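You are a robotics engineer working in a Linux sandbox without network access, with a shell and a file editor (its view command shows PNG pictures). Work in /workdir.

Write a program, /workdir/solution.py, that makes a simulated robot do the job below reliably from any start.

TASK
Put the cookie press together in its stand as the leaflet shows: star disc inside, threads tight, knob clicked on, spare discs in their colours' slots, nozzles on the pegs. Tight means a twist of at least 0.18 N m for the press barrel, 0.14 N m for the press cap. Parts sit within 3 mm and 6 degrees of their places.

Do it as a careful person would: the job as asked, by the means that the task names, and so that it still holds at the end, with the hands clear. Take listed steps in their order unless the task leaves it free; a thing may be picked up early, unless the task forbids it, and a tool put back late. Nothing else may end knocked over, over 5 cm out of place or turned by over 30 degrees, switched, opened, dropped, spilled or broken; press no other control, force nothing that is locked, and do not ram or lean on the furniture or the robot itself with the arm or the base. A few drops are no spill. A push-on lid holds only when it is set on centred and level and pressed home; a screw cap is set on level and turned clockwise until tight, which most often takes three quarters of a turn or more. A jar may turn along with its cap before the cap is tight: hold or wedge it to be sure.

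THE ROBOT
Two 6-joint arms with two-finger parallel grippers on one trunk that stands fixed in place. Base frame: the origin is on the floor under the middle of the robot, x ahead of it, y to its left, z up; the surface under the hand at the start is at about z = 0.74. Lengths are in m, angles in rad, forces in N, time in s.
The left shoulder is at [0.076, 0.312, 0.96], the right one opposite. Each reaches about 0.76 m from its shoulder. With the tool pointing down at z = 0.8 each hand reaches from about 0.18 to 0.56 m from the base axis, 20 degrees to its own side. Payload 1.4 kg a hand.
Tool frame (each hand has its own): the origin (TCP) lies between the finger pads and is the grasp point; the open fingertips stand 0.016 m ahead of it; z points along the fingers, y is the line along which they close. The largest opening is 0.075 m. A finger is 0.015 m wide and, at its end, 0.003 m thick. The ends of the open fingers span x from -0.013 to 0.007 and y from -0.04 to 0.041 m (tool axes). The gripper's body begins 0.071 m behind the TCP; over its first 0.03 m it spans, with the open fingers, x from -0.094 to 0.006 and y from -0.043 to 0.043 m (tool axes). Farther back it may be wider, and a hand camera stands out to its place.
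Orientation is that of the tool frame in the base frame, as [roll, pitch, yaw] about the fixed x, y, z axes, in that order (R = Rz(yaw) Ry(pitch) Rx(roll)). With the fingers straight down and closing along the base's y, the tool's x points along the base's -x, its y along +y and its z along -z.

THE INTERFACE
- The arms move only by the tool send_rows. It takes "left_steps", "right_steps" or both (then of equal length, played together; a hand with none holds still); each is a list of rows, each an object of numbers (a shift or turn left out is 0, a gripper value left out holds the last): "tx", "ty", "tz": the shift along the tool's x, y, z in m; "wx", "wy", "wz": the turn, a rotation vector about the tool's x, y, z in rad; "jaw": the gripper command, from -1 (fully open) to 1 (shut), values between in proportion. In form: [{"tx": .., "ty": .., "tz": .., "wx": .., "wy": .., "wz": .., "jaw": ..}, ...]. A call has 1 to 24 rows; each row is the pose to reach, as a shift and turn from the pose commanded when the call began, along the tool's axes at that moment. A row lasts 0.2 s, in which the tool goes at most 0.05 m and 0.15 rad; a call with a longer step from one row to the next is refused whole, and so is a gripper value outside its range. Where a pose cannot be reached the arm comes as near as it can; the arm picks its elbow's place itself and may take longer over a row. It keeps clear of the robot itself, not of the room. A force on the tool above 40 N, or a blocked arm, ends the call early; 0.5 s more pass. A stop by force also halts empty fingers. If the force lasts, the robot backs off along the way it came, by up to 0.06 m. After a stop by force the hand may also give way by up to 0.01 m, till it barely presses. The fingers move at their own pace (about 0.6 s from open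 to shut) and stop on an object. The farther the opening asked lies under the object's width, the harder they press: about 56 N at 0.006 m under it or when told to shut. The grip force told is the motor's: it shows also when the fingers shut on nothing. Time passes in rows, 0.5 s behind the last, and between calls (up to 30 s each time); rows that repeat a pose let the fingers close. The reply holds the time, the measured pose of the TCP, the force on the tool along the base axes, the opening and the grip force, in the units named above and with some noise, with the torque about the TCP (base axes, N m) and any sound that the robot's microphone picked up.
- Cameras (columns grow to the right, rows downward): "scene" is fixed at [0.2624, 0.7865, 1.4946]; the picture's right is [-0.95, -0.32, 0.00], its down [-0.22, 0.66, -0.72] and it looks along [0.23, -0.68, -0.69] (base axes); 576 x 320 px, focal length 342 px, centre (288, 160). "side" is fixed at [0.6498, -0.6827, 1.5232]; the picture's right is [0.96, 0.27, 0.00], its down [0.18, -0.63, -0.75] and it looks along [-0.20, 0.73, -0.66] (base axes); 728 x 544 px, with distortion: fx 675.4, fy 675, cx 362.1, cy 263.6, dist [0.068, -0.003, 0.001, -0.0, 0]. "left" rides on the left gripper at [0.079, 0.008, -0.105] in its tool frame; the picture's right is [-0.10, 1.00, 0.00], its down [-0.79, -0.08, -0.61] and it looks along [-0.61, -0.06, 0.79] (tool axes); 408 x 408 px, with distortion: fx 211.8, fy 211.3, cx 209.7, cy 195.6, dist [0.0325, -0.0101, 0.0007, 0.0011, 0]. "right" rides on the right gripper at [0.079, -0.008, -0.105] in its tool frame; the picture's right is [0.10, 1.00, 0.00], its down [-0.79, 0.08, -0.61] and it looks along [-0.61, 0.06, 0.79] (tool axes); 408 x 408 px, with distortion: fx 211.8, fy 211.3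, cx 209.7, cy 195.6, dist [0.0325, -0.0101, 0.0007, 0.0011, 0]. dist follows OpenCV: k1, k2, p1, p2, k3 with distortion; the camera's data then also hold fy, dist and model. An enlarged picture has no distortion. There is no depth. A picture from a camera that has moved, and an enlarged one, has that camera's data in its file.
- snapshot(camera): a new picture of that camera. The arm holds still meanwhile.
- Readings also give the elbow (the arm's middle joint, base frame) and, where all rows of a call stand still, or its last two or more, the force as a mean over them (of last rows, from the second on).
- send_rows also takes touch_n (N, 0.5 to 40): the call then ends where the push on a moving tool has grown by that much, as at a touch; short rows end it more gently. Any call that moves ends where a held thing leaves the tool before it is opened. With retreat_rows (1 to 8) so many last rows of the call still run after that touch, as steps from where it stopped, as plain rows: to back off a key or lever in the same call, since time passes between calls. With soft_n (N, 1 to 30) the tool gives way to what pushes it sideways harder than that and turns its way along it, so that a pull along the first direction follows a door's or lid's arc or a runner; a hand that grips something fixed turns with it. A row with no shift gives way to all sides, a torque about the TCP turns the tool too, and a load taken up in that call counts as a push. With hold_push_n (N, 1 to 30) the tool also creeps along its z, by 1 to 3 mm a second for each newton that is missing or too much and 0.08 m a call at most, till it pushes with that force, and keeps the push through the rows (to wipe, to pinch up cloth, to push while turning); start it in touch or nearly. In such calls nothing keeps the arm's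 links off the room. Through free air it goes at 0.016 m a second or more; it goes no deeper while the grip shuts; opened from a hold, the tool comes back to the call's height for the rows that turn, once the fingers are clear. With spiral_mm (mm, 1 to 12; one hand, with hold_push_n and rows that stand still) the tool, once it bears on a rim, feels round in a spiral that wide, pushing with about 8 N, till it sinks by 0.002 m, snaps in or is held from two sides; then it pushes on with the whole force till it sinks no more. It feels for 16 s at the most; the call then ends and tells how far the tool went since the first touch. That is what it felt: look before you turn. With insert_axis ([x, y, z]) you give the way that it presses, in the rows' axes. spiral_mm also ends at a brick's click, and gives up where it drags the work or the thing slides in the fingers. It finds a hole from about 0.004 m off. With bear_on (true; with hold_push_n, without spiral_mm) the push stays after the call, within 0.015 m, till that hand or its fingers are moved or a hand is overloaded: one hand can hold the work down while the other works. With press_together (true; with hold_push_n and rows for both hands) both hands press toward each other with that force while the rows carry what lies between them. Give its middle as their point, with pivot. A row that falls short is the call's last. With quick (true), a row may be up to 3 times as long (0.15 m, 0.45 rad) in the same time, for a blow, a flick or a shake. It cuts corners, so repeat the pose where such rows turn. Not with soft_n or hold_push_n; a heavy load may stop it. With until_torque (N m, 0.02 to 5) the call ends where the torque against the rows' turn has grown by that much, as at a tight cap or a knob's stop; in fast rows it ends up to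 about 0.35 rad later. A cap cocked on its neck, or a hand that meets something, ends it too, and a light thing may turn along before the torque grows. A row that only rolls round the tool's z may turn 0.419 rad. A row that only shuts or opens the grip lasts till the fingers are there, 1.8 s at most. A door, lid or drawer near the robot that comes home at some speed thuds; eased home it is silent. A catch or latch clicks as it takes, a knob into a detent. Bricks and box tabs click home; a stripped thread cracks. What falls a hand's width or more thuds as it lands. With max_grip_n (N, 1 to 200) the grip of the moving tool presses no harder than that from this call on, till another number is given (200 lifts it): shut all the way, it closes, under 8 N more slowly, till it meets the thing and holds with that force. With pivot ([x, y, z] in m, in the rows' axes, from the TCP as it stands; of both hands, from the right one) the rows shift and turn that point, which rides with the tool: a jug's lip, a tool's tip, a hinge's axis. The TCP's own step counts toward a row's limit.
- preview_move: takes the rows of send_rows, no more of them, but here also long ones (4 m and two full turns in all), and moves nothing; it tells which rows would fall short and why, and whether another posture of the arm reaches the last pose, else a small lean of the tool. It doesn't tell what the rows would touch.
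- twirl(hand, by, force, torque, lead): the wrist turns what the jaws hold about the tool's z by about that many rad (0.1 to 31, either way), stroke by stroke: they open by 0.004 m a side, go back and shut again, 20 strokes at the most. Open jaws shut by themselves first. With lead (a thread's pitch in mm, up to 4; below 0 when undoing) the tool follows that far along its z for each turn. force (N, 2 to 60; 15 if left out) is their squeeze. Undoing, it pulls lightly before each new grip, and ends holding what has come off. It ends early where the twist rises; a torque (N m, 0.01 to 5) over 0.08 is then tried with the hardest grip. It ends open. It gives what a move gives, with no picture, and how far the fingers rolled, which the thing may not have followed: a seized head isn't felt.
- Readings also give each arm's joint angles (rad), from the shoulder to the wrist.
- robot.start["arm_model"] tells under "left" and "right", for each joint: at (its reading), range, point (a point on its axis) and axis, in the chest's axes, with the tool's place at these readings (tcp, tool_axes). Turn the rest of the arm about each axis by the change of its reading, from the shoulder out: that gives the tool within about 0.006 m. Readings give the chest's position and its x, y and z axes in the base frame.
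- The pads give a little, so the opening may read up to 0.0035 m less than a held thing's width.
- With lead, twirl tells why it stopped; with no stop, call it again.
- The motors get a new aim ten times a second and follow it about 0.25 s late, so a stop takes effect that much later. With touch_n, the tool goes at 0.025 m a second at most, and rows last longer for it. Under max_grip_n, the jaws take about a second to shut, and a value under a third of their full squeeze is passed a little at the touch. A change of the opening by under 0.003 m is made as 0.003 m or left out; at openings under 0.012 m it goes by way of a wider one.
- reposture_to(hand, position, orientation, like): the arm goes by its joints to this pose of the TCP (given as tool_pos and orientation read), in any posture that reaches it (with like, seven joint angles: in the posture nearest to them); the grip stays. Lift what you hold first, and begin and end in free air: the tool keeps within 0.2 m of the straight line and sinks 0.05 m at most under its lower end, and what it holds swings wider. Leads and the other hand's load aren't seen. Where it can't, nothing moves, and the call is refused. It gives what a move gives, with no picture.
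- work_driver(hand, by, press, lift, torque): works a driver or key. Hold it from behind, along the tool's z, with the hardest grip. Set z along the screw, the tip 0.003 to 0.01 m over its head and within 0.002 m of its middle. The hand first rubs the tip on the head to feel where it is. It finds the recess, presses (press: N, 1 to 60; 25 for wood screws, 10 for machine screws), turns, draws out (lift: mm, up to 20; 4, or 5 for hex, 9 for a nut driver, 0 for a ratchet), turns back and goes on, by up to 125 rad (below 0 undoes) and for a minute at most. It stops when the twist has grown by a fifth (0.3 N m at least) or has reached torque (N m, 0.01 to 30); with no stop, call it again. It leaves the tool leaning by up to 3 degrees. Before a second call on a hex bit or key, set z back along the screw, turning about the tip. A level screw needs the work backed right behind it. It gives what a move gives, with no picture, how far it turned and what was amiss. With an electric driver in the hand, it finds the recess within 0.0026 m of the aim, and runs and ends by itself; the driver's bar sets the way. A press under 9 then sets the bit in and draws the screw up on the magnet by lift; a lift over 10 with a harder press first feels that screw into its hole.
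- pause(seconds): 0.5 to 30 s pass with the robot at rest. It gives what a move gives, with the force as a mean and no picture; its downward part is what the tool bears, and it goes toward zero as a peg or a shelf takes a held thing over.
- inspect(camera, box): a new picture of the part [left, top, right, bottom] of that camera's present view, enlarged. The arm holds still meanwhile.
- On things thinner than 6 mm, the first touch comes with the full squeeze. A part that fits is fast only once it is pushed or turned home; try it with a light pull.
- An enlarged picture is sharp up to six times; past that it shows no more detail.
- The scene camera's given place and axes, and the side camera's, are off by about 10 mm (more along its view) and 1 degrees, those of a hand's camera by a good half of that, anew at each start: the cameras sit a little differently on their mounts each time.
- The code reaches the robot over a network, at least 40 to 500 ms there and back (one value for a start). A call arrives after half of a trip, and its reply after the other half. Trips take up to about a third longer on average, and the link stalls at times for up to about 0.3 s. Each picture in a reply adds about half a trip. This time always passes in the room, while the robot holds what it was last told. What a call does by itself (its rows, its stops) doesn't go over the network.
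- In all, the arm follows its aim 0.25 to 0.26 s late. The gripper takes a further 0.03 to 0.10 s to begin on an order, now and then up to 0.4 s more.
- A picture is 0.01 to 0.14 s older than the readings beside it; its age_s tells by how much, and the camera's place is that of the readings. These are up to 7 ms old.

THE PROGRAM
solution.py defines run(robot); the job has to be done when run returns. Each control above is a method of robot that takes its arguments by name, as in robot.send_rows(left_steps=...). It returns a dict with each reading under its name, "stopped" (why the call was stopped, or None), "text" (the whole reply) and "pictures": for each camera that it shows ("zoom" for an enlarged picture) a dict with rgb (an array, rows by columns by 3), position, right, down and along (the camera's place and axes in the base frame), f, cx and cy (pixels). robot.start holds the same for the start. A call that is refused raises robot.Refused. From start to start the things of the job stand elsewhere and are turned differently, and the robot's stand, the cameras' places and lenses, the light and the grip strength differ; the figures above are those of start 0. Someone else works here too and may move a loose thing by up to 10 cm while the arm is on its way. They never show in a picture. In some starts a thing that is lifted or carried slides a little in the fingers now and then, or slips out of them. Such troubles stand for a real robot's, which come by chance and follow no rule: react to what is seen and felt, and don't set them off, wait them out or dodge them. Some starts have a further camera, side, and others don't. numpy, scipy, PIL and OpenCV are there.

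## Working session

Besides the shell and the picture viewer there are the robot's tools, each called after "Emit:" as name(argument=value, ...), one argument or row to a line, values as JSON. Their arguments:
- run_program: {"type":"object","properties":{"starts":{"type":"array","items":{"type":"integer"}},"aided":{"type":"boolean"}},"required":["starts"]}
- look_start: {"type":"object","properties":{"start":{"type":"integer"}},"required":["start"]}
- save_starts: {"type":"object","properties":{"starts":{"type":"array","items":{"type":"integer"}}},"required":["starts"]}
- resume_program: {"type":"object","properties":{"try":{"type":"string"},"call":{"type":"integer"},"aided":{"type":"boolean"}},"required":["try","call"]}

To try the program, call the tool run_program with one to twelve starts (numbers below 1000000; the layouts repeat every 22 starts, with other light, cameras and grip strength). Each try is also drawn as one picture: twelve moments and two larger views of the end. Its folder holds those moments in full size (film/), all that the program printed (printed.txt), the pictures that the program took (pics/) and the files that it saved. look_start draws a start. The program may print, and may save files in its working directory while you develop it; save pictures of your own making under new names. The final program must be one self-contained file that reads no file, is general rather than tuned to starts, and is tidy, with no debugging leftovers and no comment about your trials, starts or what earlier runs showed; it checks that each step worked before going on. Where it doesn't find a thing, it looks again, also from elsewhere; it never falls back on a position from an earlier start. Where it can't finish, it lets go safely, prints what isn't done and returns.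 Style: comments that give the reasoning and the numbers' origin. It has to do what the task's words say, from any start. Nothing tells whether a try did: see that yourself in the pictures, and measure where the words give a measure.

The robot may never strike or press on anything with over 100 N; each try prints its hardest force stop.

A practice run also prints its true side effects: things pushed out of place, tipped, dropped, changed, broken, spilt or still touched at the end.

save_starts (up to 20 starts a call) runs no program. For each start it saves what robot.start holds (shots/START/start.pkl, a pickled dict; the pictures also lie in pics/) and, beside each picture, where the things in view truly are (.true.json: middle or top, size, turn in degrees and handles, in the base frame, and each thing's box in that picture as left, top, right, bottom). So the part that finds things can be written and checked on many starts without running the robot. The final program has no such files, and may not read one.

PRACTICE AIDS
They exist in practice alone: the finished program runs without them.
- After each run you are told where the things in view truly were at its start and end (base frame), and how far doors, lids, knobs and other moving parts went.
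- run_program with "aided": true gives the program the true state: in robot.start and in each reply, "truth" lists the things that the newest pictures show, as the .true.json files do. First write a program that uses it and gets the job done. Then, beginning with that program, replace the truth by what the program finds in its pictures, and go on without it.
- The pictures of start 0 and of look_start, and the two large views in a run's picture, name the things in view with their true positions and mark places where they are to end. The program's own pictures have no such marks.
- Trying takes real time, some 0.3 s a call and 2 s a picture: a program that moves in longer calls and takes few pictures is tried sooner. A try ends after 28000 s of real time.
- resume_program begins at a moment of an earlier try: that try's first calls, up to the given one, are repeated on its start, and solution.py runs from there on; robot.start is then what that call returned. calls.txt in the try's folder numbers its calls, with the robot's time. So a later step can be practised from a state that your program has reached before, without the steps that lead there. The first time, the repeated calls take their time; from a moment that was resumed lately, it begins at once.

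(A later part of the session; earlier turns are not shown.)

```bash
cd /workdir; cat src/20_vision.py src/30_arm.py
```

```text
# --------------------------------------------------------------------------
# Matching shapes to pictures. The metal parts mirror the wood, so their
# colours say little; their edges, with their directions, say a lot.
# --------------------------------------------------------------------------

DIRECTIONS = 12  # edge directions told apart in the coarse search


class View:
    """An enlarged (so undistorted) picture, with the camera's pose."""

    def __init__(self, picture, pose, blockers=()):
        self.rgb = np.ascontiguousarray(picture["rgb"], np.uint8)
        self.focal = picture["f"]
        self.centre = np.array([picture["cx"], picture["cy"]]) - 0.5  # to array indices
        self.size = np.array(self.rgb.shape[1::-1])
        self.pose = pose
        self.blockers = list(blockers)  # the robot's links at that moment

    @property
    def eye(self):
        return self.pose[:3, 3]

    @cached_property
    def tones(self):
        """Log colours: a step in them is a contrast, whatever the light."""
        return np.log(cv2.GaussianBlur(self.rgb.astype(np.float32), (0, 0), 0.8) + 25)

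    @cached_property
    def slopes(self):
        """Gradient of the channel that changes most, and the grain's share of it."""
        tones = cv2.GaussianBlur(self.tones, (0, 0), 0.7)
        gx, gy = (cv2.Sobel(tones, -1, *order) / 8 for order in ((1, 0), (0, 1)))
        best = (gx ** 2 + gy ** 2).argmax(2)[..., None]
        gx, gy = (np.take_along_axis(g, best, 2)[..., 0] for g in (gx, gy))
        return gx, gy, max(float(np.median(np.hypot(gx, gy))), 0.003)

    @cached_property
    def edge_distances(self):
        """For each direction, the distance in pixels to the next such edge."""
        gx, gy, grain = self.slopes
        scaled = [(g / grain * 100).clip(-30000, 30000).astype(np.int16) for g in (gx, gy)]
        edges = cv2.Canny(*scaled, 250, 450, L2gradient=True) > 0
        sector = np.arctan2(gx, -gy) / np.pi * DIRECTIONS
        maps = []
        for k in range(DIRECTIONS):
            off = np.abs((sector - k + DIRECTIONS / 2) % DIRECTIONS - DIRECTIONS / 2)
            maps.append(cv2.distanceTransform(np.uint8(~(edges & (off < 1.2))), cv2.DIST_L2, 3))
        return np.minimum(maps, 200)

    def project(self, points):
        local = (points - self.eye) @ self.pose[:3, :3]
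        return local[..., :2] / np.maximum(local[..., 2:], 1e-3) * self.focal + self.centre

    def ray(self, pixels):
        flat = (np.asarray(pixels, float) - self.centre) / self.focal
        return rotate(self.pose, np.concatenate([flat, np.ones_like(flat[..., :1])], axis=-1))

    def drop(self, pixels, height):
        """Where the rays through pixels reach a height."""
        ray = self.ray(pixels)
        return self.eye + ray * (height - self.eye[2]) / np.minimum(ray[..., 2:], -1e-3)

    def frames(self, points, border=3):
        pixels = self.project(points)
        return ((pixels > border) & (pixels < self.size - 1 - border)).all(-1)

    def shows(self, points, things=()):
        shown = self.frames(points)
        for thing in (*things, *self.blockers):
            if shown.any():
                shown[shown] = ~thing.hides(self.eye, points[shown])
        return shown

    def scale(self, point):
        """Pixels per metre at a point."""
        return self.focal / max((point - self.eye) @ self.pose[:3, 2], 0.02)

    def sample(self, pixels):
        pixels = pixels.astype(np.float32)
        return cv2.remap(self.tones, pixels[..., 0], pixels[..., 1], cv2.INTER_LINEAR,
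                         borderMode=cv2.BORDER_REPLICATE)

    def colours(self, points):
        return np.exp(self.sample(self.project(points)[None])[0]) - 25

    def nearness(self, pixels, sectors, reach):
        """1 on an edge of the right direction, falling to 0 at `reach` pixels."""
        x = (pixels[..., 0] + 0.5).astype(np.int32).clip(0, self.size[0] - 1)
        y = (pixels[..., 1] + 0.5).astype(np.int32).clip(0, self.size[1] - 1)
        return (1 - (self.edge_distances[sectors, y, x] / np.float32(reach)) ** 2).clip(0)


def stitch(tiles):
    """One view from overlapping ones of the same camera pose, their exposures evened out."""
    focal = tiles[0].focal
    centre = np.max([view.centre * focal / view.focal for view in tiles], axis=0) - 8
    extent = np.max([(view.size - view.centre) * focal / view.focal for view in tiles], axis=0) - 8
    size = (centre + extent).astype(int)
    total, weights = np.zeros((*size[::-1], 3), np.float32), np.full((*size[::-1], 1), 1e-9, np.float32)
    gains = []
    for view in tiles:
        warp = np.c_[np.eye(2), -view.centre] * focal / view.focal + np.c_[np.zeros((2, 2)), centre]
        rgb = cv2.warpAffine(np.float32(view.rgb), warp, size, borderMode=cv2.BORDER_REPLICATE)
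        weight = cv2.warpAffine(np.float32(np.outer(*map(np.bartlett, view.size[::-1]))), warp, size)[..., None]
        shared = ((weight > 1e-3) & (weights > 1e-3))[..., 0]
        gains.append(np.median((total[shared] / weights[shared] + 1) / (rgb[shared] + 1), 0) if gains else np.ones(3))
        total += rgb * weight * np.float32(gains[-1])
        weights += weight
    rgb = (total / weights / np.median(gains, axis=0)).clip(0, 255)
    picture = {"rgb": rgb, "f": focal, "cx": centre[0] + 0.5, "cy": centre[1] + 0.5}
    return View(picture, tiles[0].pose, tiles[0].blockers)


class Trace:
    """The visible edges of a thing in one view, and how they move with it."""

    def __init__(self, view, thing, others=()):
        points, along = thing.shape.outline(carry(inverse(thing.pose), view.eye))
        points, along = carry(thing.pose, points), rotate(thing.pose, along)
        shown = view.shows(points, [thing, *others])
        points, along = points[shown], along[shown]
        self.view, self.count, self.points = view, len(points), points
        self.share = shown.mean() if len(shown) else 0.0
        self.scale = view.scale(thing.middle)
        self.pixels = view.project(points)
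        self.along = unit(view.project(points + 1e-5 * along) - self.pixels)
        self.across = self.along[:, ::-1] * (1, -1)
        angles = np.arctan2(self.along[:, 1], self.along[:, 0])
        self.sectors = np.round(angles / np.pi * DIRECTIONS).astype(int) % DIRECTIONS
        moves = [*np.eye(3), *(np.cross(axis, points - thing.middle) for axis in np.eye(3))]
        self.rates = np.stack([(view.project(points + 1e-6 * move) - self.pixels) * 1e6 for move in moves], -1)

    def offsets(self, reach):
        """Pixels across each edge to the likeliest step in the picture, or NaN."""
        steps = np.arange(-np.ceil(reach) - 1.5, np.ceil(reach) + 1.6, 0.5)
        line = self.pixels[:, None] + self.across[:, None] * steps[:, None]
        before, on, after = (self.view.sample(line + k * self.along[:, None]) for k in (-1.5, 0, 1.5))
        tones = (before + on + after) / 3
        slope = np.linalg.norm(tones[:, 3:] - tones[:, :-3], axis=2) / 1.5
        sideways = np.linalg.norm((after - before)[:, 1:-2] + (after - before)[:, 2:-1], axis=2) / 6
        steps = steps[2:-3] + 0.25
        left, peak, right = slope[:, :-2], slope[:, 1:-1], slope[:, 2:]
        is_edge = (peak > left) & (peak >= right) & (peak > 3 * self.view.slopes[2])
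        is_edge &= sideways[:, 1:-1] < 0.6 * peak
        merit = is_edge * np.minimum(peak, 0.1) ** 0.5 * np.exp(-1.4 * (steps / reach) ** 2)
        rows, best = np.arange(self.count), merit.argmax(1)
        left, peak, right = left[rows, best], peak[rows, best], right[rows, best]
        found = steps[best] + 0.25 * (left - right) / np.minimum(left - 2 * peak + right, -1e-9)
        return np.where(merit[rows, best] > 0, found, np.nan)


@dataclass
class Match:
    thing: Thing
    score: float  # share of the visible edge points that lie on an edge
    count: int  # visible edge points
    information: np.ndarray  # inverse covariance of a step about the middle


def displaced(thing, step):
    """The thing shifted, and turned about its middle."""
    middle = shift(*thing.shape.middle)
    return thing.at(nudge(thing.pose @ middle, step) @ inverse(middle))


def traces_of(views, thing, others):
    return [trace for trace in (Trace(view, thing, others) for view in views) if trace.count >= 6]


def rough_step(traces, freedom, rounds):
    """Shrinking random search for the step that lays the edges on the picture's."""
    random = np.random.default_rng(0)
    rates = [(trace.rates @ freedom).astype(np.float32) for trace in traces]
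    sway = [np.sqrt((rate ** 2).sum((1, 2)).mean()) for rate in rates]  # pixels
    best, cover = np.zeros((1, freedom.shape[1])), np.eye(freedom.shape[1]) * 1.3
    for k in range(rounds):
        steps = best[random.integers(len(best), size=1200)] + random.normal(size=(1200, len(cover))) @ cover
        steps = np.vstack([best, steps]).astype(np.float32)
        merit = 0
        for trace, rate, pixels in zip(traces, rates, sway):
            moved = trace.pixels.astype(np.float32) + np.tensordot(steps, rate, (1, 2))
            merit = merit + trace.view.nearness(moved, trace.sectors, max(2.5, pixels * 0.6 ** (k + 1))).sum(1)
        merit = merit / sum(trace.count for trace in traces) - 0.004 * dot(steps, steps)
        best = steps[np.argsort(-merit)[:30]]
        cover = 0.6 * np.linalg.cholesky(np.cov(best.T) + 1e-4 * np.eye(len(cover))).T
    return best[:5].mean(0)


def match(views, thing, freedom, others=(), search=True):
    """Fit a thing's pose to pictures.

    `freedom` holds the standard deviations of the pose, or in its columns the
    steps, one standard deviation long, by which the thing may be off.
    """
    freedom = np.diag(freedom) if np.ndim(freedom) == 1 else freedom
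    step = np.zeros(freedom.shape[1])
    nothing = Match(thing, 0.0, 0, np.zeros((6, 6)))
    if search:
        traces = traces_of(views, thing, others)
        if not traces:
            return nothing
        step = rough_step(traces, freedom, 6).astype(float)
    for reach in (6, 4, 2.5, 2):
        traces = traces_of(views, displaced(thing, freedom @ step), others)
        if not traces:
            return nothing
        # The shapes are good to about 0.25 mm, edges are found to 0.6 pixels.
        blur = [np.hypot(0.6, 0.25 * MM * trace.scale) for trace in traces]
        offsets = np.concatenate([t.offsets(reach * max(1, b)) / b for t, b in zip(traces, blur)])
        rates = np.vstack([np.einsum("ni,nij->nj", t.across, t.rates) / b for t, b in zip(traces, blur)])
        found = np.isfinite(offsets)
        offsets, rates, start = offsets[found], rates[found], step
        lever = rates @ freedom
        for width in reach * np.array([0.8, 0.6, 0.45, 0.45, 0.45]):
            misfit = offsets - lever @ (step - start)
            # Neighbours along an edge err together, so four count as one.
            weight = 0.25 / (1 + (misfit / width) ** 2) ** 2
            normal = lever.T * weight @ lever + np.eye(len(step))
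            step = step + np.linalg.solve(normal, lever.T @ (weight * misfit) - step)
    score = np.exp(-0.25 * misfit ** 2).sum() / len(found)
    return Match(displaced(thing, freedom @ step), score, len(found), rates.T * weight @ rates)


# --------------------------------------------------------------------------
# The arms.
# --------------------------------------------------------------------------

JOINTS = [0, 1, 3, 4, 5, 6]  # the readings hold a dummy third joint
# Link lengths as in robot.start["arm_model"], with the arm stretched ahead.
SHOULDER, UPPER_ARM, FOREARM, WRIST = 0.02, 0.264, (0.245, 0.06), 0.0741
FLANGE = shift(0.1662, 0, -0.044) @ ry(np.pi / 2)
STIFFNESS = np.array([80.0, 80, 80, 10, 10, 10])  # N m/rad: force read per lag
OPEN = 0.075
PADS = np.array([0, 0, 10 * MM])  # where the fingers touch a part, in the tool's frame


def finger_shape(side):
    """A finger about its pad: a 12 mm tip that widens backward and thickens."""
    sections = [(16, -7, 0, 2.5), (-12, -34, 0, 7), (-40, -62, 1, 19), (-54, -96, 2, 27), (-78, -96, 2, 30)]
    rings = [[(x, side * y, z) for x in (6.5, back) for y in (inner, outer)]
             for z, back, inner, outer in sections]
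    return Shape([Solid(a + b) for a, b in zip(rings, rings[1:])])


def finger_outline(width):
    """Both fingers' silhouette as the hand's own camera sees it."""
    corners = np.array([(6, 24, -50), (6, 6.5, -12), (6, 2, 16), (6, 0, 16), (-6, 0, 16), (-45, 1, -24)])
    rows = []
    for side in (-1, 1):
        line = (corners + (0, width / MM / 2, 0)) * (1, side, 1)
        for a, b, count in zip(line, line[1:], (10, 14, 4, 8, 16)):
            points = strew(a, b, np.linalg.norm(b - a) / count)
            rows.append(edge_rows(points, unit(b - a), np.eye(3)[0], np.eye(3)[0]))
    return Shape([prism(rectangle(1, 1), 0, 1)], rows)


FINGERS = {side: finger_shape(side) for side in (-1, 1)}
PALM = Shape([prism(rectangle(102, 92, -45), -96, -68), turned([(31, -205), (31, -96)], x=-44),
              prism(rectangle(24, 36, -85), -115, -96),
              prism(rectangle(90, 26, 30), -127, -114),  # the camera's stalk
              Solid([(85 + x, y, -115 + z) for x, z in polygon(21, 8) for y in (-23, 23)])])
WRIST_MOTOR = Shape([turned([(34, 30), (34, 100)], x=74), prism(rectangle(80, 76, 5), -36, 75)])
FOREARM_TUBE = Shape([Solid([(x, y, z + dz) for x, z in ((-30, 0), (60, 60), (245, 60))
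                             for y, dz in polygon(38, 8)])])
UPPER_TUBE = Shape([turned([(45, 0), (45, 300)])])


def hand_at(tool, width):
    return [*(Thing("finger", FINGERS[side], tool @ shift(y=side * width / 2)) for side in (-1, 1)),
            Thing("palm", PALM, tool)]


class Kinematics:
    """Where a hand truly is, given its joint readings.

    The readings are off by a shift and turn of the arm's foot, an offset in
    each joint and the links' sag; the camera sits a little off on its mount.
    `errors` holds all these; they are fitted to sightings of the stand.
    """

    DOUBT = np.r_[spread(15, 15, 0.5, 0.5), np.array([1.5, 2, 2, 4, 4, 5]) * DEG,
                  np.full(4, 0.6 * DEG), spread(0.4, 0.4, 0.5, 0.5)]

    def __init__(self, model, chest):
        self.mount = np.eye(4)  # the camera in the tool's frame
        self.foot = shift(*model["point"][0][:2]) @ shift(*chest)
        self.sense = np.sign(model["axis"][0][2])  # the arms mirror each other
        self.limits = np.array(model["range"])[JOINTS]
        self.set_errors(np.zeros(len(self.DOUBT)))

    def set_errors(self, errors):
        self.errors = errors
        self.base = nudge(self.foot, errors[:6]) @ inverse(self.foot)
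        self.skew = nudge(np.eye(4), errors[16:])

    def chain(self, q):
        """Frames of the upper arm, forearm, wrist and tool, as they are read."""
        q = np.moveaxis(q, -1, 0)
        upper = self.foot @ rz(self.sense * q[0]) @ shift(SHOULDER) @ ry(q[1])
        fore = upper @ shift(z=UPPER_ARM) @ ry(q[2] - np.pi / 2)
        wrist = fore @ shift(FOREARM[0], 0, FOREARM[1]) @ ry(q[3])
        tool = wrist @ shift(WRIST) @ rz(self.sense * (np.pi / 2 - q[4])) @ rx(self.sense * q[5]) @ FLANGE
        return upper, fore, wrist, tool

    def unchain(self, tool):
        """The readings, elbow up, at which the tool is read at a pose, or NaN."""
        hand = inverse(self.foot) @ tool @ inverse(FLANGE)
        x, y, z = np.moveaxis(hand[..., :3, 3], -1, 0)
        slew = np.arctan2(y, x)
        hand = rz(-slew) @ hand
        pitch = np.arctan2(-hand[..., 2, 0], hand[..., 0, 0])
        out, up = np.hypot(x, y) - SHOULDER - WRIST * np.cos(pitch), z + WRIST * np.sin(pitch)
        forearm = np.hypot(*FOREARM)
        cosine = (out ** 2 + up ** 2 - UPPER_ARM ** 2 - forearm ** 2) / (2 * UPPER_ARM * forearm)
        bend = np.arccos(np.where(np.abs(cosine) < 1, cosine, np.nan))
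        shoulder = np.arctan2(out, up) - np.arctan2(forearm * np.sin(bend), UPPER_ARM + forearm * np.cos(bend))
        elbow = bend + np.arctan2(FOREARM[1], FOREARM[0])
        return np.stack([self.sense * slew, shoulder, elbow, pitch - shoulder - elbow + np.pi / 2,
                         np.pi / 2 - self.sense * np.arcsin(hand[..., 1, 0].clip(-1, 1)),
                         self.sense * np.arctan2(-hand[..., 1, 2], hand[..., 1, 1])], axis=-1)

    def joint_errors(self, q):
        """Offsets, and sag in proportion to the weight's lever about each joint."""
        fore = q[..., 1] + q[..., 2] - np.pi / 2
        pitch = fore + q[..., 3]
        hand = np.cos(pitch) * (0.6 + 0.4 * np.sin(q[..., 4]))
        elbow = 0.78 * np.cos(fore - 0.24) + 0.22 * hand
        shoulder = np.sin(q[..., 1]) + 0.7 * elbow
        sideways = np.sin(pitch) * np.cos(q[..., 4])
        levers = np.stack([0 * hand, shoulder - 1, elbow - 0.8, hand - 0.4, sideways, 0 * hand], axis=-1)
        return self.errors[6:12] + levers * np.r_[0, self.errors[12:16], 0]

    def links(self, q):
        return [self.base @ frame for frame in self.chain(q + self.joint_errors(q))]

    def tool(self, q):
        return self.links(q)[-1]

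    def camera(self, q):
        return self.tool(q) @ self.skew @ self.mount

    def solve(self, tool):
        """The readings at which the tool truly has a pose, or NaN."""
        true = q = self.unchain(inverse(self.base) @ tool)
        for _ in range(3):
            q = true - self.joint_errors(q)
        return q

    def slack(self, q):
        """Angle left to the nearest joint limit or to a stretched elbow."""
        room = np.minimum(q - self.limits[:, 0], self.limits[:, 1] - q).min(-1)
        # The elbow is straight at 0.24 rad; the wrist locks at its fifth joint's ends.
        room = np.minimum(room, np.minimum(q[..., 2] - 0.5, 1.3 - np.abs(q[..., 4] - np.pi / 2)))
        return np.nan_to_num(room, nan=-1.0)

    def jacobian(self, q, point=(0, 0, 0), as_read=False):
        postures = q + np.vstack([np.zeros(6), 1e-5 * np.eye(6)])
        poses = (self.chain(postures)[-1] if as_read else self.tool(postures)) @ shift(*point)
        return step_between(poses[0], poses[1:]).T * 1e5


def camera_pose(picture):
    pose = shift(*picture["position"])
    pose[:3, :3] = Rotation.from_matrix(np.c_[picture["right"], picture["down"], picture["along"]]).as_matrix()
    return pose


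class Arm:
    """One arm: its readings, its moves and its camera."""

    def __init__(self, robot, side, readings):
        self.robot, self.side, self.readings = robot, side, readings
        self.picture = robot.start["pictures"][side]
        self.model = Kinematics(robot.start["arm_model"][side], readings["chest position"])
        self.given_mount = inverse(self.model.chain(self.q)[-1]) @ camera_pose(self.picture)
        self.model.mount = self.given_mount
        self.home = self.q
        self.aim = self.q  # the joint angles last commanded
        self.aim_known = False
        # How far friction keeps each joint behind its aim, going down and up.
        self.band = np.outer([-1, 1], [0.22, 0.7, 0.5, 0.35, 0.3, 0.3]) * DEG
        self.band_weight = np.full((2, 6), 3)
        self.lag = np.zeros(6)  # where each joint stands within its band
        self.held = None  # a Thing, its pose in the tool's frame

    def reading(self, name):
        return np.array(self.readings[f"{self.side}_{name}"], float)

    def call(self, control, **arguments):
        reply = getattr(self.robot, control)(**arguments)
        self.readings.update(reply)
        return reply

    @property
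    def q(self):
        """Joint angles; the tool's position is read more finely than they are."""
        coarse = self.reading("joint angles")[JOINTS]
        rates = self.model.jacobian(coarse, as_read=True)[:3]
        miss = self.reading("tool_pos") - self.model.chain(coarse)[-1][:3, 3]
        return coarse + rates.T @ np.linalg.solve(rates @ rates.T + 0.03 * np.eye(3), miss)

    @property
    def tool(self):
        return self.model.tool(self.q)

    @property
    def width(self):
        return float(self.reading("gripper_width"))

    @property
    def load(self):
        """The held part, in the base frame."""
        return self.held.at(self.tool @ self.held.pose)

    def body(self, q=None, width=None):
        """The arm's links as things, the fingers first."""
        upper, fore, wrist, tool = self.model.links(self.q if q is None else q)
        return [*hand_at(tool, self.width if width is None else width), Thing("wrist", WRIST_MOTOR, wrist),
                Thing("forearm", FOREARM_TUBE, fore), Thing("upper arm", UPPER_TUBE, upper)]

    def clearance(self, postures, width, obstacles, held=None):
        """Room about the arm in each posture, beyond what its shapes may be off by."""
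        _, fore, wrist, tool = self.model.links(postures)
        groups = [(tool, FINGERS[side], shift(y=side * width / 2), 0) for side in (-1, 1)]
        groups += [(tool, PALM, np.eye(4), 3 * MM), (wrist, WRIST_MOTOR, np.eye(4), 8 * MM),
                   (fore, FOREARM_TUBE, np.eye(4), 8 * MM)]
        groups += [(tool, held.shape, held.pose, 0)] if held else []
        return np.min([room_about(shape, frames @ pose, obstacles) - allowance
                       for frames, shape, pose, allowance in groups], axis=0)

    def send(self, aims, width=None, **options):
        """Command one set of joint angles per row. Returns the last reply."""
        for first in range(0, len(aims), 24):
            batch = np.array(aims[first:first + 24])
            poses = inverse(self.model.chain(self.aim)[-1]) @ self.model.chain(batch)[-1]
            rows = [dict(zip(("tx", "ty", "tz", "wx", "wy", "wz"), step))
                    for step in step_between(np.eye(4), poses).tolist()]
            if width is not None:
                for row in rows:
                    row["jaw"] = float(np.clip(1 - 2 * width / OPEN, -1, 1))
            lead_before = self.aim - self.q
            reply = self.call("send_rows", **{f"{self.side}_steps": rows}, **options)
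            self.aim = batch[-1]
            self.lag = (self.lag + self.aim - self.q - lead_before).clip(*self.band)
            if "out of reach" in reply["text"]:
                reply["stopped"] = reply["stopped"] or "out of reach"
            if reply["stopped"]:
                self.aim, self.aim_known = self.q, False
                break
        return reply

    def pin_aim(self):
        """Rows count from the commanded pose, so after a stop set it outright."""
        if not self.aim_known:
            aim = self.q
            pose = self.model.chain(aim)[-1]
            self.call("reposture_to", hand=self.side, position=pose[:3, 3].tolist(),
                      orientation=Rotation.from_matrix(pose[:3, :3]).as_euler("xyz").tolist(),
                      like=np.insert(aim, 2, 0).tolist())
            self.aim, self.aim_known, self.lag = aim, True, np.zeros(6)

    def paced(self, corners, stride):
        """Rows along a joint path, none longer than `stride` (or 3 rad per metre of it)."""
        fine = np.vstack([corners[:1], *(np.linspace(a, b, 21)[1:] for a, b in zip(corners, corners[1:]))])
        tools = self.model.chain(fine)[-1]
        steps = step_between(tools[:-1], tools[1:])
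        lengths = np.max([np.linalg.norm(steps[:, :3], axis=1), np.linalg.norm(steps[:, 3:], axis=1) / 3,
                          np.abs(np.diff(fine, axis=0)).max(1) / 4], axis=0)
        run = np.r_[0, np.cumsum(lengths + 1e-9)]
        # The soft arm swings after a sudden stop, so the last rows get shorter.
        strides = [min(stride, 4 * MM)]
        while sum(strides) < run[-1]:
            strides.insert(0, min(stride, 2.5 * strides[0]))
        marks = np.cumsum(strides) * run[-1] / sum(strides)
        return np.stack([np.interp(marks, run, joint) for joint in fine.T], axis=1)

    def lead(self, change):
        """How far ahead each joint has to be aimed to make a change."""
        share = np.clip(change / (0.1 * DEG), -1, 1)
        return self.band.mean(0) + share * (self.band[1] - self.band[0]) / 2

    def follow(self, corners, stride, width=None):
        """Run along a joint path through free air, and learn the friction from it."""
        self.pin_aim()
        changes = np.diff(corners, axis=0)
        reply = self.send(self.paced(np.vstack([self.aim, corners[1:] + self.lead(changes)]), stride), width)
        if reply["stopped"]:
            raise Setback(f"the {self.side} arm was stopped: {reply['stopped']}")
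        for joint in np.flatnonzero(np.abs(changes[-1]) > 3 * DEG):
            entry = int(changes[-1, joint] > 0), joint
            self.band_weight[entry] = min(self.band_weight[entry] + 1, 10)
            self.band[entry] += ((self.aim - self.q)[joint] - self.band[entry]) / self.band_weight[entry]
        self.lag = self.lead(changes[-1])

    def glide(self, offset, point, stride=4 * MM, **options):
        """Move a point of the hand by an offset, commanding no turn.

        Commands are resolved to about half a degree, so that any turn jolts
        the joints by millimetres; a plain shift is good to half a millimetre.
        """
        self.pin_aim()
        rates = self.model.jacobian(self.q, point)[:3]
        per_shift = np.linalg.inv(self.model.jacobian(self.aim, as_read=True))[:, :3]
        command = np.array(offset, float)
        for _ in range(60):  # grow the command till it has taken up the friction's slack
            lag = self.lag + per_shift @ command
            command += 0.5 * (offset - rates @ (lag - lag.clip(*self.band)))
        command = offset + 0.8 * (command - offset)  # better short than past
        count = int(np.linalg.norm(command) / stride) + 2
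        steps = np.outer(1 - (1 - np.arange(1, count + 1) / count) ** 1.5, np.r_[command, 0, 0, 0])
        aims = self.model.unchain(nudge(self.model.chain(self.aim)[-1], steps))
        if np.isnan(aims).any():
            raise Setback(f"the {self.side} arm is stretched out")
        return self.send(aims, **options)

    def settle(self, goal, point=(0, 0, 0), across=0.7 * MM, height=1.2 * MM, tries=4):
        """Bring a point of the hand to where it is at a goal pose."""
        for _ in range(tries):
            miss = carry(goal, point) - carry(self.tool, point)
            note("  settle", miss / MM)
            if np.hypot(*miss[:2]) < across and abs(miss[2]) < height:
                break
            self.glide(miss, point)

    def strain(self, q, push, point):
        """How far ahead to aim the joints, which are springs, to press a point down."""
        return self.model.jacobian(q, point)[2] * -push / STIFFNESS

    def relax(self):
        """Aim where the arm is, so that it does not spring when the fingers open."""
        self.aim_known = False
        self.pin_aim()

    def grip(self, squeeze):
        self.send([self.aim], 0.0, max_grip_n=squeeze)
        self.send([self.aim] * 2)

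    def release(self, opening):
        self.send([self.aim], opening, max_grip_n=200)
        self.held = None

    def look(self, points=None, margin=0.0, box=None, others=()):
        """An enlarged picture about some points, or of a box of pixels."""
        whole = View(self.picture, self.model.camera(self.q))
        if box is None:
            pixels = whole.project(points).clip(0, whole.size)
            half = np.ptp(pixels, axis=0).max() / 2 + margin * whole.scale(points.mean(0))
            half = np.clip(half, whole.size[0] / 10, whole.size[0] / 2.2)
            middle = ((pixels.min(0) + pixels.max(0)) / 2).clip(half, whole.size - half)
            box = np.r_[middle - half, middle + half].clip(0, whole.size[0])
        picture = self.robot.inspect(camera=self.side, box=[float(edge) for edge in box])["pictures"]["zoom"]
        # The picture's pose is the freshest and finest reading of the arm.
        pose = camera_pose(picture) @ inverse(self.given_mount)
        self.readings[f"{self.side}_tool_pos"] = pose[:3, 3]
        self.readings[f"{self.side}_joint angles"] = np.insert(self.model.unchain(pose), 2, 0)
        return View(picture, self.model.camera(self.q), [*self.body()[:2], self.palm_front(), *others])

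    def panorama(self, others):
        """The half of the picture that the fingers leave free, from eight enlarged tiles."""
        size = len(self.picture["rgb"])
        tile = 0.28 * size
        tiles = [self.look(box=(x, y, x + tile, y + tile), others=others)
                 for y in (0, 0.85 * tile) for x in np.linspace(0, 0.999 * size - tile, 4)]
        return stitch(tiles)

    def palm_front(self):
        return Thing("palm", Shape(PALM.solids[:2]), self.tool)
```

```bash
cd /workdir; cat src/40_bench.py src/45_calibration.py src/60_planner.py
```

```text
# --------------------------------------------------------------------------
# The bench: what stands where, and how the arms get about in it.
# --------------------------------------------------------------------------

TRUNK = Thing("trunk", Shape([prism(rectangle(350, 900, -25), 0, 170), turned([(60, 170), (60, 900)])]),
              shift(z=TABLE))
# Until the parts are found, the hands keep above the tallest (the plunger on its board).
UNEXPLORED = Thing("unexplored", Shape([prism(rectangle(700, 1600, 650), 0, 140),
                                        prism(rectangle(300, 1600, 830), 0, 400)]), shift(z=TABLE))
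TRANSIT_MARGIN = 18 * MM  # a moving hand trails its aim by about a centimetre


def joint_distance(a, b):
    """About how far the hand travels, in metres."""
    return np.linalg.norm((a - b) * (0.5, 0.5, 0.4, 0.25, 0.17, 0.1), axis=-1)


def cheapest_path(costs, true_cost, patience):
    """Cheapest way from node 0 to node 1 and its cost; the guessed costs are checked only as needed."""
    checked = set()
    for _ in range(patience):
        totals, before = dijkstra(costs, indices=0, return_predecessors=True)
        if np.isinf(totals[1]):
            break
        path = [1]
        while path[0] != 0:
            path.insert(0, before[path[0]])
        for edge in sorted(set(zip(path, path[1:])) - checked, key=min):
            guess, costs[edge] = costs[edge], true_cost(*edge)
            checked.add(edge)
            if costs[edge] > guess + 0.02:
                break
        else:
            return path, totals[1]
    return [], np.inf


class Bench:
    def __init__(self, robot):
        readings = dict(robot.start)
        self.arms = [Arm(robot, side, readings) for side in ("left", "right")]
        self.things = {"unexplored": UNEXPLORED}
        self.random = np.random.default_rng(0)

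    def other(self, arm):
        return self.arms[arm is self.arms[0]]

    def around(self, *names):
        """All things but the named ones."""
        return [thing for name, thing in self.things.items() if name not in names]

    def obstacles(self, arm, *names):
        other = self.other(arm)
        return [*self.around(*names), TRUNK, *other.body(), *([other.load] if other.held else [])]

    def route(self, arm, goal, width):
        """Corners of a free joint path; the detours raise the hand at the shoulder."""
        ends = np.array([arm.q, goal])
        obstacles = self.obstacles(arm)
        room = arm.clearance(ends, width, obstacles, arm.held)

        def true_cost(i, j):
            line = np.linspace(nodes[i], nodes[j], int(lengths[i, j] / 0.012) + 2)
            # Near its ends, a path need not have more room than they have.
            wanted = (room - 1 * MM + 0.15 * joint_distance(line[:, None], ends)).min(1).clip(None, TRANSIT_MARGIN)
            free = all((arm.clearance(line[k::3], width, obstacles, arm.held) >= wanted[k::3]).all()
                       for k in (1, 2, 0))
            return lengths[i, j] if free else np.inf

        raised = np.vstack([ends - lift * np.eye(6)[1] for lift in (0.1, 0.22, 0.4)])
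        for extra in (0, 12, 30):
            scattered = self.random.choice(raised, extra) + self.random.normal(0, 0.25, (extra, 6))
            nodes = np.vstack([raised, scattered, arm.home])
            fit = (arm.model.slack(nodes) > 0) & (arm.clearance(nodes, width, obstacles, arm.held) > 5 * MM)
            nodes = np.vstack([ends, nodes[fit]])
            lengths = joint_distance(nodes[:, None], nodes) + 0.02
            path, _ = cheapest_path(lengths.copy(), true_cost, 40 + 3 * extra)
            if path:
                return nodes[path]
        raise Setback(f"no free way for the {arm.side} arm")

    def go(self, arm, goal, width=None):
        """Move an arm through free air, opening or narrowing its fingers on the way."""
        if joint_distance(arm.q, goal) > 3 * MM or width is not None:
            arm.follow(self.route(arm, goal, max(arm.width, width or 0)), 0.045, width)

    def park(self, arm):
        if joint_distance(arm.q, arm.home) > 0.03:
            self.go(arm, arm.home)

    def viewpoints(self, arm, point, near, far, count=3000):
        """Postures in which a point lies in the half of the picture that the fingers leave free."""
        uniform = self.random.uniform
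        cameras = (shift(*point) @ rz(uniform(-np.pi, np.pi, count)) @ ry(uniform(5, 55, count) * DEG)
                   @ shift(z=uniform(near, far, count)) @ rx(np.pi) @ rz(uniform(-np.pi, np.pi, count))
                   @ rx(-uniform(18, 26, count) * DEG) @ ry(uniform(-12, 12, count) * DEG))
        postures = arm.model.solve(cameras @ inverse(arm.model.mount))
        postures = postures[arm.model.slack(postures) > 0.08]
        return postures[arm.clearance(postures, OPEN, self.obstacles(arm), arm.held) > TRANSIT_MARGIN]


# --------------------------------------------------------------------------
# Calibration. The readings are off by degrees and the fits are good to half
# a millimetre, so each arm is measured against the stand before it works.
# --------------------------------------------------------------------------

class Calibration:
    def __init__(self, bench):
        self.bench = bench
        self.sightings = {arm: [] for arm in bench.arms}

    def find_mount(self, arm):
        """Place the camera by the look of its own fingers."""
        fingers = Thing("fingers", finger_outline(arm.width), arm.tool)
        view = arm.look(carry(arm.tool, fingers.shape.edges[:, :3]), 8 * MM)
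        view.blockers = []
        found = match([view], fingers, spread(5, 5, 0.5, 0.5))
        note("mount", arm.side, found.score, step_between(np.eye(4), inverse(arm.tool) @ found.thing.pose) / spread(1, 1, 1, 1))
        if found.score > 0.55:
            arm.model.mount = inverse(arm.model.skew) @ inverse(found.thing.pose) @ view.pose
        return found.score > 0.55

    def add(self, arm, view, found):
        """Keep the stand's pose as the camera saw it, and how sure that is."""
        seen = inverse(view.pose) @ found.thing.pose @ shift(*STAND.middle)
        axes = np.kron(np.eye(2), view.pose[:3, :3])
        doubt = np.linalg.inv(axes.T @ found.information @ axes + np.diag(spread(20, 20, 5, 5) ** -2))
        # The model leaves about 0.4 mm and 0.1 degrees at the camera unexplained.
        lever = about(-seen[:3, 3])
        doubt += lever * spread(0.4, 0.4, 0.1, 0.1) ** 2 @ lever.T
        self.sightings[arm].append((arm.q, seen, np.linalg.inv(np.linalg.cholesky(doubt))))

    def misfits(self, arm):
        if not self.sightings[arm]:
            return np.zeros((0, 6))
        q, seen, weight = map(np.array, zip(*self.sightings[arm]))
        expected = inverse(arm.model.camera(q)) @ self.bench.things["stand"].pose @ shift(*STAND.middle)
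        return np.einsum("nij,nj->ni", weight, step_between(seen, expected))

    def fit(self):
        """Both arms' errors and the stand's place on the table, from all sightings."""
        arms, stand = self.bench.arms, self.bench.things["stand"]

        def residuals(guess):
            stand.pose = shift(*guess[:2] * 0.01, TABLE) @ rz(guess[2] * DEG)
            for arm, errors in zip(arms, guess[3:].reshape(2, -1)):
                arm.model.set_errors(errors * Kinematics.DOUBT)
            misfits = np.vstack([self.misfits(arm) for arm in arms])
            # A sighting that is far off was a false match, and counts less.
            return np.r_[guess[3:], (misfits / (1 + dot(misfits, misfits)[:, None] / 25) ** 0.35).ravel()]

        guess = np.r_[stand.pose[:2, 3] / 0.01, heading(stand.pose) / DEG,
                      np.ravel([arm.model.errors / Kinematics.DOUBT for arm in arms])]
        residuals(least_squares(residuals, guess, method="lm", xtol=1e-4, ftol=1e-4).x)

    def sight(self, arm):
        """Look at the stand from where the arm is."""
        stand = self.bench.things["stand"]
        doubt = max(1.0, 5 * 0.6 ** len(self.sightings[arm]))
        view = arm.look(stand.corners, 12 * MM * doubt, others=self.bench.other(arm).body())
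        found = match([view], stand, about(view.eye - stand.middle) * spread(3, 3, 0.9, 0.9) * doubt)
        found = match([view], found.thing, spread(3, 3, 2, 1))
        note("sight", arm.side, found.score, found.count, step_between(stand.pose, found.thing.pose) / spread(1, 1, 1, 1))
        if found.score > 0.45 and found.count > 150:
            self.add(arm, view, found)
            self.fit()

    def measure(self, arm, views=10):
        """Sight the stand from postures that differ as much as possible."""
        choice = self.bench.viewpoints(arm, self.bench.things["stand"].middle, 0.24, 0.45)
        tour = [arm.q]
        for _ in range(views):
            tour.append(choice[np.linalg.norm(choice[:, None] - tour, axis=2).min(1).argmax()])
        while tour:
            self.bench.go(arm, tour.pop(joint_distance(np.array(tour), arm.q).argmin()))
            self.sight(arm)
        note("misfits", np.linalg.norm(self.misfits(arm), axis=1), arm.model.errors / np.r_[spread(1, 1, 1, 1), np.full(10, DEG), spread(1, 1, 1, 1)])


# --------------------------------------------------------------------------
# Planning. Most places can be reached only with a leaning hand, and a part
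# may lie the wrong way round. So the way of a part is searched for among all
# its grips, with stops on the table and passes from hand to hand.
# Costs are in units of one such change of grip.
# --------------------------------------------------------------------------

PLAY = 11 * MM  # how much wider than a part the fingers open
STANDOFF = shift(z=-40 * MM)  # a hand comes and goes along its fingers


@dataclass(eq=False)
class Grip:
    tool: np.ndarray  # in the part's frame
    width: float
    cost: float = 0.0

    @property
    def opening(self):
        return min(self.width + PLAY, OPEN)


def side_grips(width, height, depth, cost=0.0, leans=(-180, 180)):
    """Grips across the axis; the pads touch `depth` ahead of the TCP, the tips are at 16."""
    return [Grip(shift(z=height * MM) @ ry(np.pi - lean * DEG) @ shift(z=-depth * MM), width * MM, cost)
            for lean in np.arange(*leans, 7.5)]


def end_grip(length, depth, cost=0.0):
    """A grip along the axis, which lies `depth` ahead of the TCP."""
    return Grip(shift(z=length * MM / 2) @ rx(np.pi / 2) @ shift(z=-depth * MM), length * MM, cost)


@dataclass(eq=False)
class Kind:
    shape: Shape
    grips: list
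    squeeze: float
    steady: tuple  # tilts at which it may be set down on the table
    sides: int = 36
    reversible: bool = False

    @cached_property
    def turns(self):
        """The turns that leave the part as it is."""
        spins = rz(np.arange(self.sides) * 2 * np.pi / self.sides)
        flip = shift(*self.shape.middle) @ rx(np.pi) @ shift(*-self.shape.middle)
        return np.vstack([spins, spins @ flip]) if self.reversible else spins


FACE_GRIP = end_grip(2, 23)
SPARE = Kind(DISC, [FACE_GRIP, *side_grips(47, 1, 11, 0.3, (-90, 90))], 20, (), reversible=True)
NOZZLES = ["first nozzle", "second nozzle", "third nozzle"]
KINDS = {
    "red disc": SPARE, "green disc": SPARE, "blue disc": SPARE,
    **dict.fromkeys(NOZZLES, Kind(NOZZLE, [*side_grips(25, 13, 10), *side_grips(25, 12, 14, 0.5),
                                           end_grip(42, 12, 1.5)], 15, (0, 106))),
    "ring": Kind(RING, side_grips(58, 19, 10, 0, (-90, 90)) + side_grips(58, 7, 10, 0, (90, 270)), 25, (0,), 6),
    "star disc": Kind(DISC, [FACE_GRIP, *side_grips(47, 1, 11.5)], 15, ()),
    "barrel": Kind(BARREL, side_grips(48, 62, 3) + side_grips(48, 42, 6, 0.1), 30, (0, 90)),
    "plunger": Kind(PLUNGER, side_grips(9, 100, 7) + side_grips(9, 55, 10), 30, (0, 99)),
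    "cap": Kind(CAP, side_grips(58, 12, 9, 0, (-90, 90)) + side_grips(58, 5, 9, 0, (90, 270)), 25, (0,)),
    "knob": Kind(KNOB, side_grips(38, 18, 5) + side_grips(38, 16, 11, 0.3), 25, (0,)),
}


def resting(shape, tilt):
    """The pose of a tilted shape that lies on z = 0 with its middle over the origin."""
    pose = ry(tilt * DEG) @ shift(*-shape.middle)
    return shift(z=-carry(pose, shape.corners)[:, 2].min()) @ pose


def stances(arm, tools, opening, obstacles):
    """Postures for some tool poses, and their costs for want of reach and room."""
    there, before, above = (arm.model.solve(poses) for poses in (tools, tools @ STANDOFF, shift(z=0.03) @ tools))
    slack = np.min([arm.model.slack(q) for q in (there, before, above)], axis=0)
    room, fit = np.ones(len(tools)), slack > 0.03
    for q in (there, before):
        if fit.any():
            room[fit] = np.minimum(room[fit], arm.clearance(q[fit], opening, obstacles))
            fit &= room > -2 * MM
    costs = ((0.25 - slack) / 0.2).clip(0) ** 2 + ((4 * MM - room) / (3.5 * MM)).clip(0) ** 2
    # Among equals, take the one with the most to spare.
    costs += 0.1 * (1 - slack.clip(0, 1)) + 0.1 * np.abs(tools[:, 2, 1])
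    return there, np.where(fit, costs, np.inf)


@dataclass(eq=False)
class Hold:
    arm: Arm
    grip: Grip


class Planner:
    def __init__(self, bench):
        self.bench = bench

    def stance(self, hold, thing, nearby=0.0):
        """The best posture in which to hold a thing where it is, and its cost."""
        tools = thing.pose @ KINDS[thing.name].turns @ hold.grip.tool
        postures, costs = stances(hold.arm, tools, hold.grip.opening, [*self.bench.around(thing.name), thing, TRUNK])
        best = np.argmin(costs + nearby * np.nan_to_num(joint_distance(postures, hold.arm.q)))
        return postures[best], costs[best]

    @cached_property
    def offers(self):
        """For each arm, easy postures with the hand in the free air between the arms."""
        random, count = self.bench.random, 30000
        tools = shift(*random.uniform((0.3, -0.15, TABLE + 0.14), (0.5, 0.15, TABLE + 0.3), (count, 3)).T)
        tools[:, :3, :3] = Rotation.random(count, random).as_matrix()
        postures = {arm: arm.model.solve(tools) for arm in self.bench.arms}
        return {arm: q[arm.model.slack(q) > 0.2] for arm, q in postures.items()}

    def meeting(self, name, giver, taker):
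        """Postures of both arms for passing a part, or None."""
        part = Thing(name, KINDS[name].shape, shift(z=2))
        hand = [part, *(link for width in (giver.grip.width, giver.grip.opening)
                        for link in hand_at(part.pose @ giver.grip.tool, width))]
        grips = KINDS[name].turns @ taker.grip.tool
        room, apart = (np.min([room_about(link.shape, part.pose @ grips @ link.pose, things)
                               for link in hand_at(np.eye(4), width)], axis=0)
                       for width, things in ((taker.grip.opening, hand), (taker.grip.width, hand[1:])))
        grips = grips[(room > 3 * MM) & (apart > max(5 * MM, apart.max() - 2 * MM))][:6]
        if not len(grips):
            return None
        offers = self.offers[giver.arm]
        tools = giver.arm.model.tool(offers)[:, None] @ inverse(giver.grip.tool) @ grips
        postures = np.stack([taker.arm.model.solve(tools @ back) for back in (np.eye(4), STANDOFF)], axis=2)
        slack = np.minimum(taker.arm.model.slack(postures).min(2), giver.arm.model.slack(offers)[:, None])
        things = [*self.bench.around(name), TRUNK]
        for i, j in zip(*np.unravel_index(np.argsort(-slack, axis=None)[:12], slack.shape)):
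            links = giver.arm.body(offers[i])[3:]
            if (slack[i, j] > 0.15 and giver.arm.clearance(offers[i:i + 1], OPEN, things) > TRANSIT_MARGIN
                    and taker.arm.clearance(postures[i, j], OPEN, things + links).min() > TRANSIT_MARGIN):
                return offers[i], postures[i, j, 0]
        return None

    def stops(self, name):
        """The part set down on the barest spots before each arm and between them."""
        kind, stops = KINDS[name], []
        for side in (0.22, 0, -0.22):
            spots = np.array([(x, side + y, TABLE) for x in np.arange(0.27, 0.45, 0.015)
                              for y in np.arange(-0.09, 0.1, 0.015)])
            room = np.min([thing.distance(spots + 5 * MM * UP, 0.1) for thing in self.bench.around(name)], axis=0)
            best = np.argmax(room - 0.2 * np.hypot(spots[:, 0] - 0.4 + 0.05 * (side == 0), spots[:, 1] - side))
            for tilt in kind.steady if room[best] > kind.shape.radius else ():
                stops += [Thing(name, kind.shape, shift(*spots[best]) @ rz(turn * DEG) @ resting(kind.shape, tilt))
                          for turn in range(0, 360, 45 if tilt else 360)]
        return stops

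    def plan(self, start, seat):
        """The holds and stops that bring a part from a place, or out of a hold, to its seat."""
        kind = KINDS[seat.name]
        holds = [Hold(arm, grip) for arm in self.bench.arms for grip in kind.grips]
        nodes = [start, seat, *holds, *self.stops(seat.name)]
        held = [i for i, node in enumerate(nodes) if isinstance(node, Hold)]
        tools = np.array([kind.turns @ nodes[i].grip.tool for i in held])
        left = np.array([nodes[i].arm is self.bench.arms[0] for i in held])

        # First guess the costs, without the obstacles. Hands meet best from opposite sides.
        costs = np.full((len(nodes), len(nodes)), np.inf)
        facing = np.einsum("ik,jnk->ijn", tools[:, 0, :3, 2], tools[:, :, :3, 2]).min(2)
        costs[np.ix_(held, held)] = np.where((left[:, None] != left) & (facing < 0.2), 1.7 + 0.4 * facing, np.inf)
        for i in set(range(len(nodes))) - set(held):
            for arm, own in zip(self.bench.arms, (left, ~left)):
                guesses = stances(arm, (nodes[i].pose @ tools[own]).reshape(-1, 4, 4), PLAY, [])[1]
                costs[i, np.compress(own, held)] = guesses.reshape(own.sum(), -1).min(1)
        costs = np.minimum(costs, costs.T)
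        # A part that is laid on its side may roll, so standing it up is better.
        fees = np.array([node.grip.cost if isinstance(node, Hold) else 1.4 - 0.4 * node.axis[2] for node in nodes])
        fees[1] = 0

        def true_cost(i, j):
            if i in held and j in held:
                return fees[j] + costs[i, j] if self.meeting(seat.name, nodes[i], nodes[j]) else np.inf
            return fees[j] + self.stance(*(nodes[k] for k in sorted((i, j), key=lambda k: k not in held)))[1]

        path, cost = cheapest_path(costs + fees, true_cost, 500)
        return [nodes[i] for i in path[1:]], cost
```

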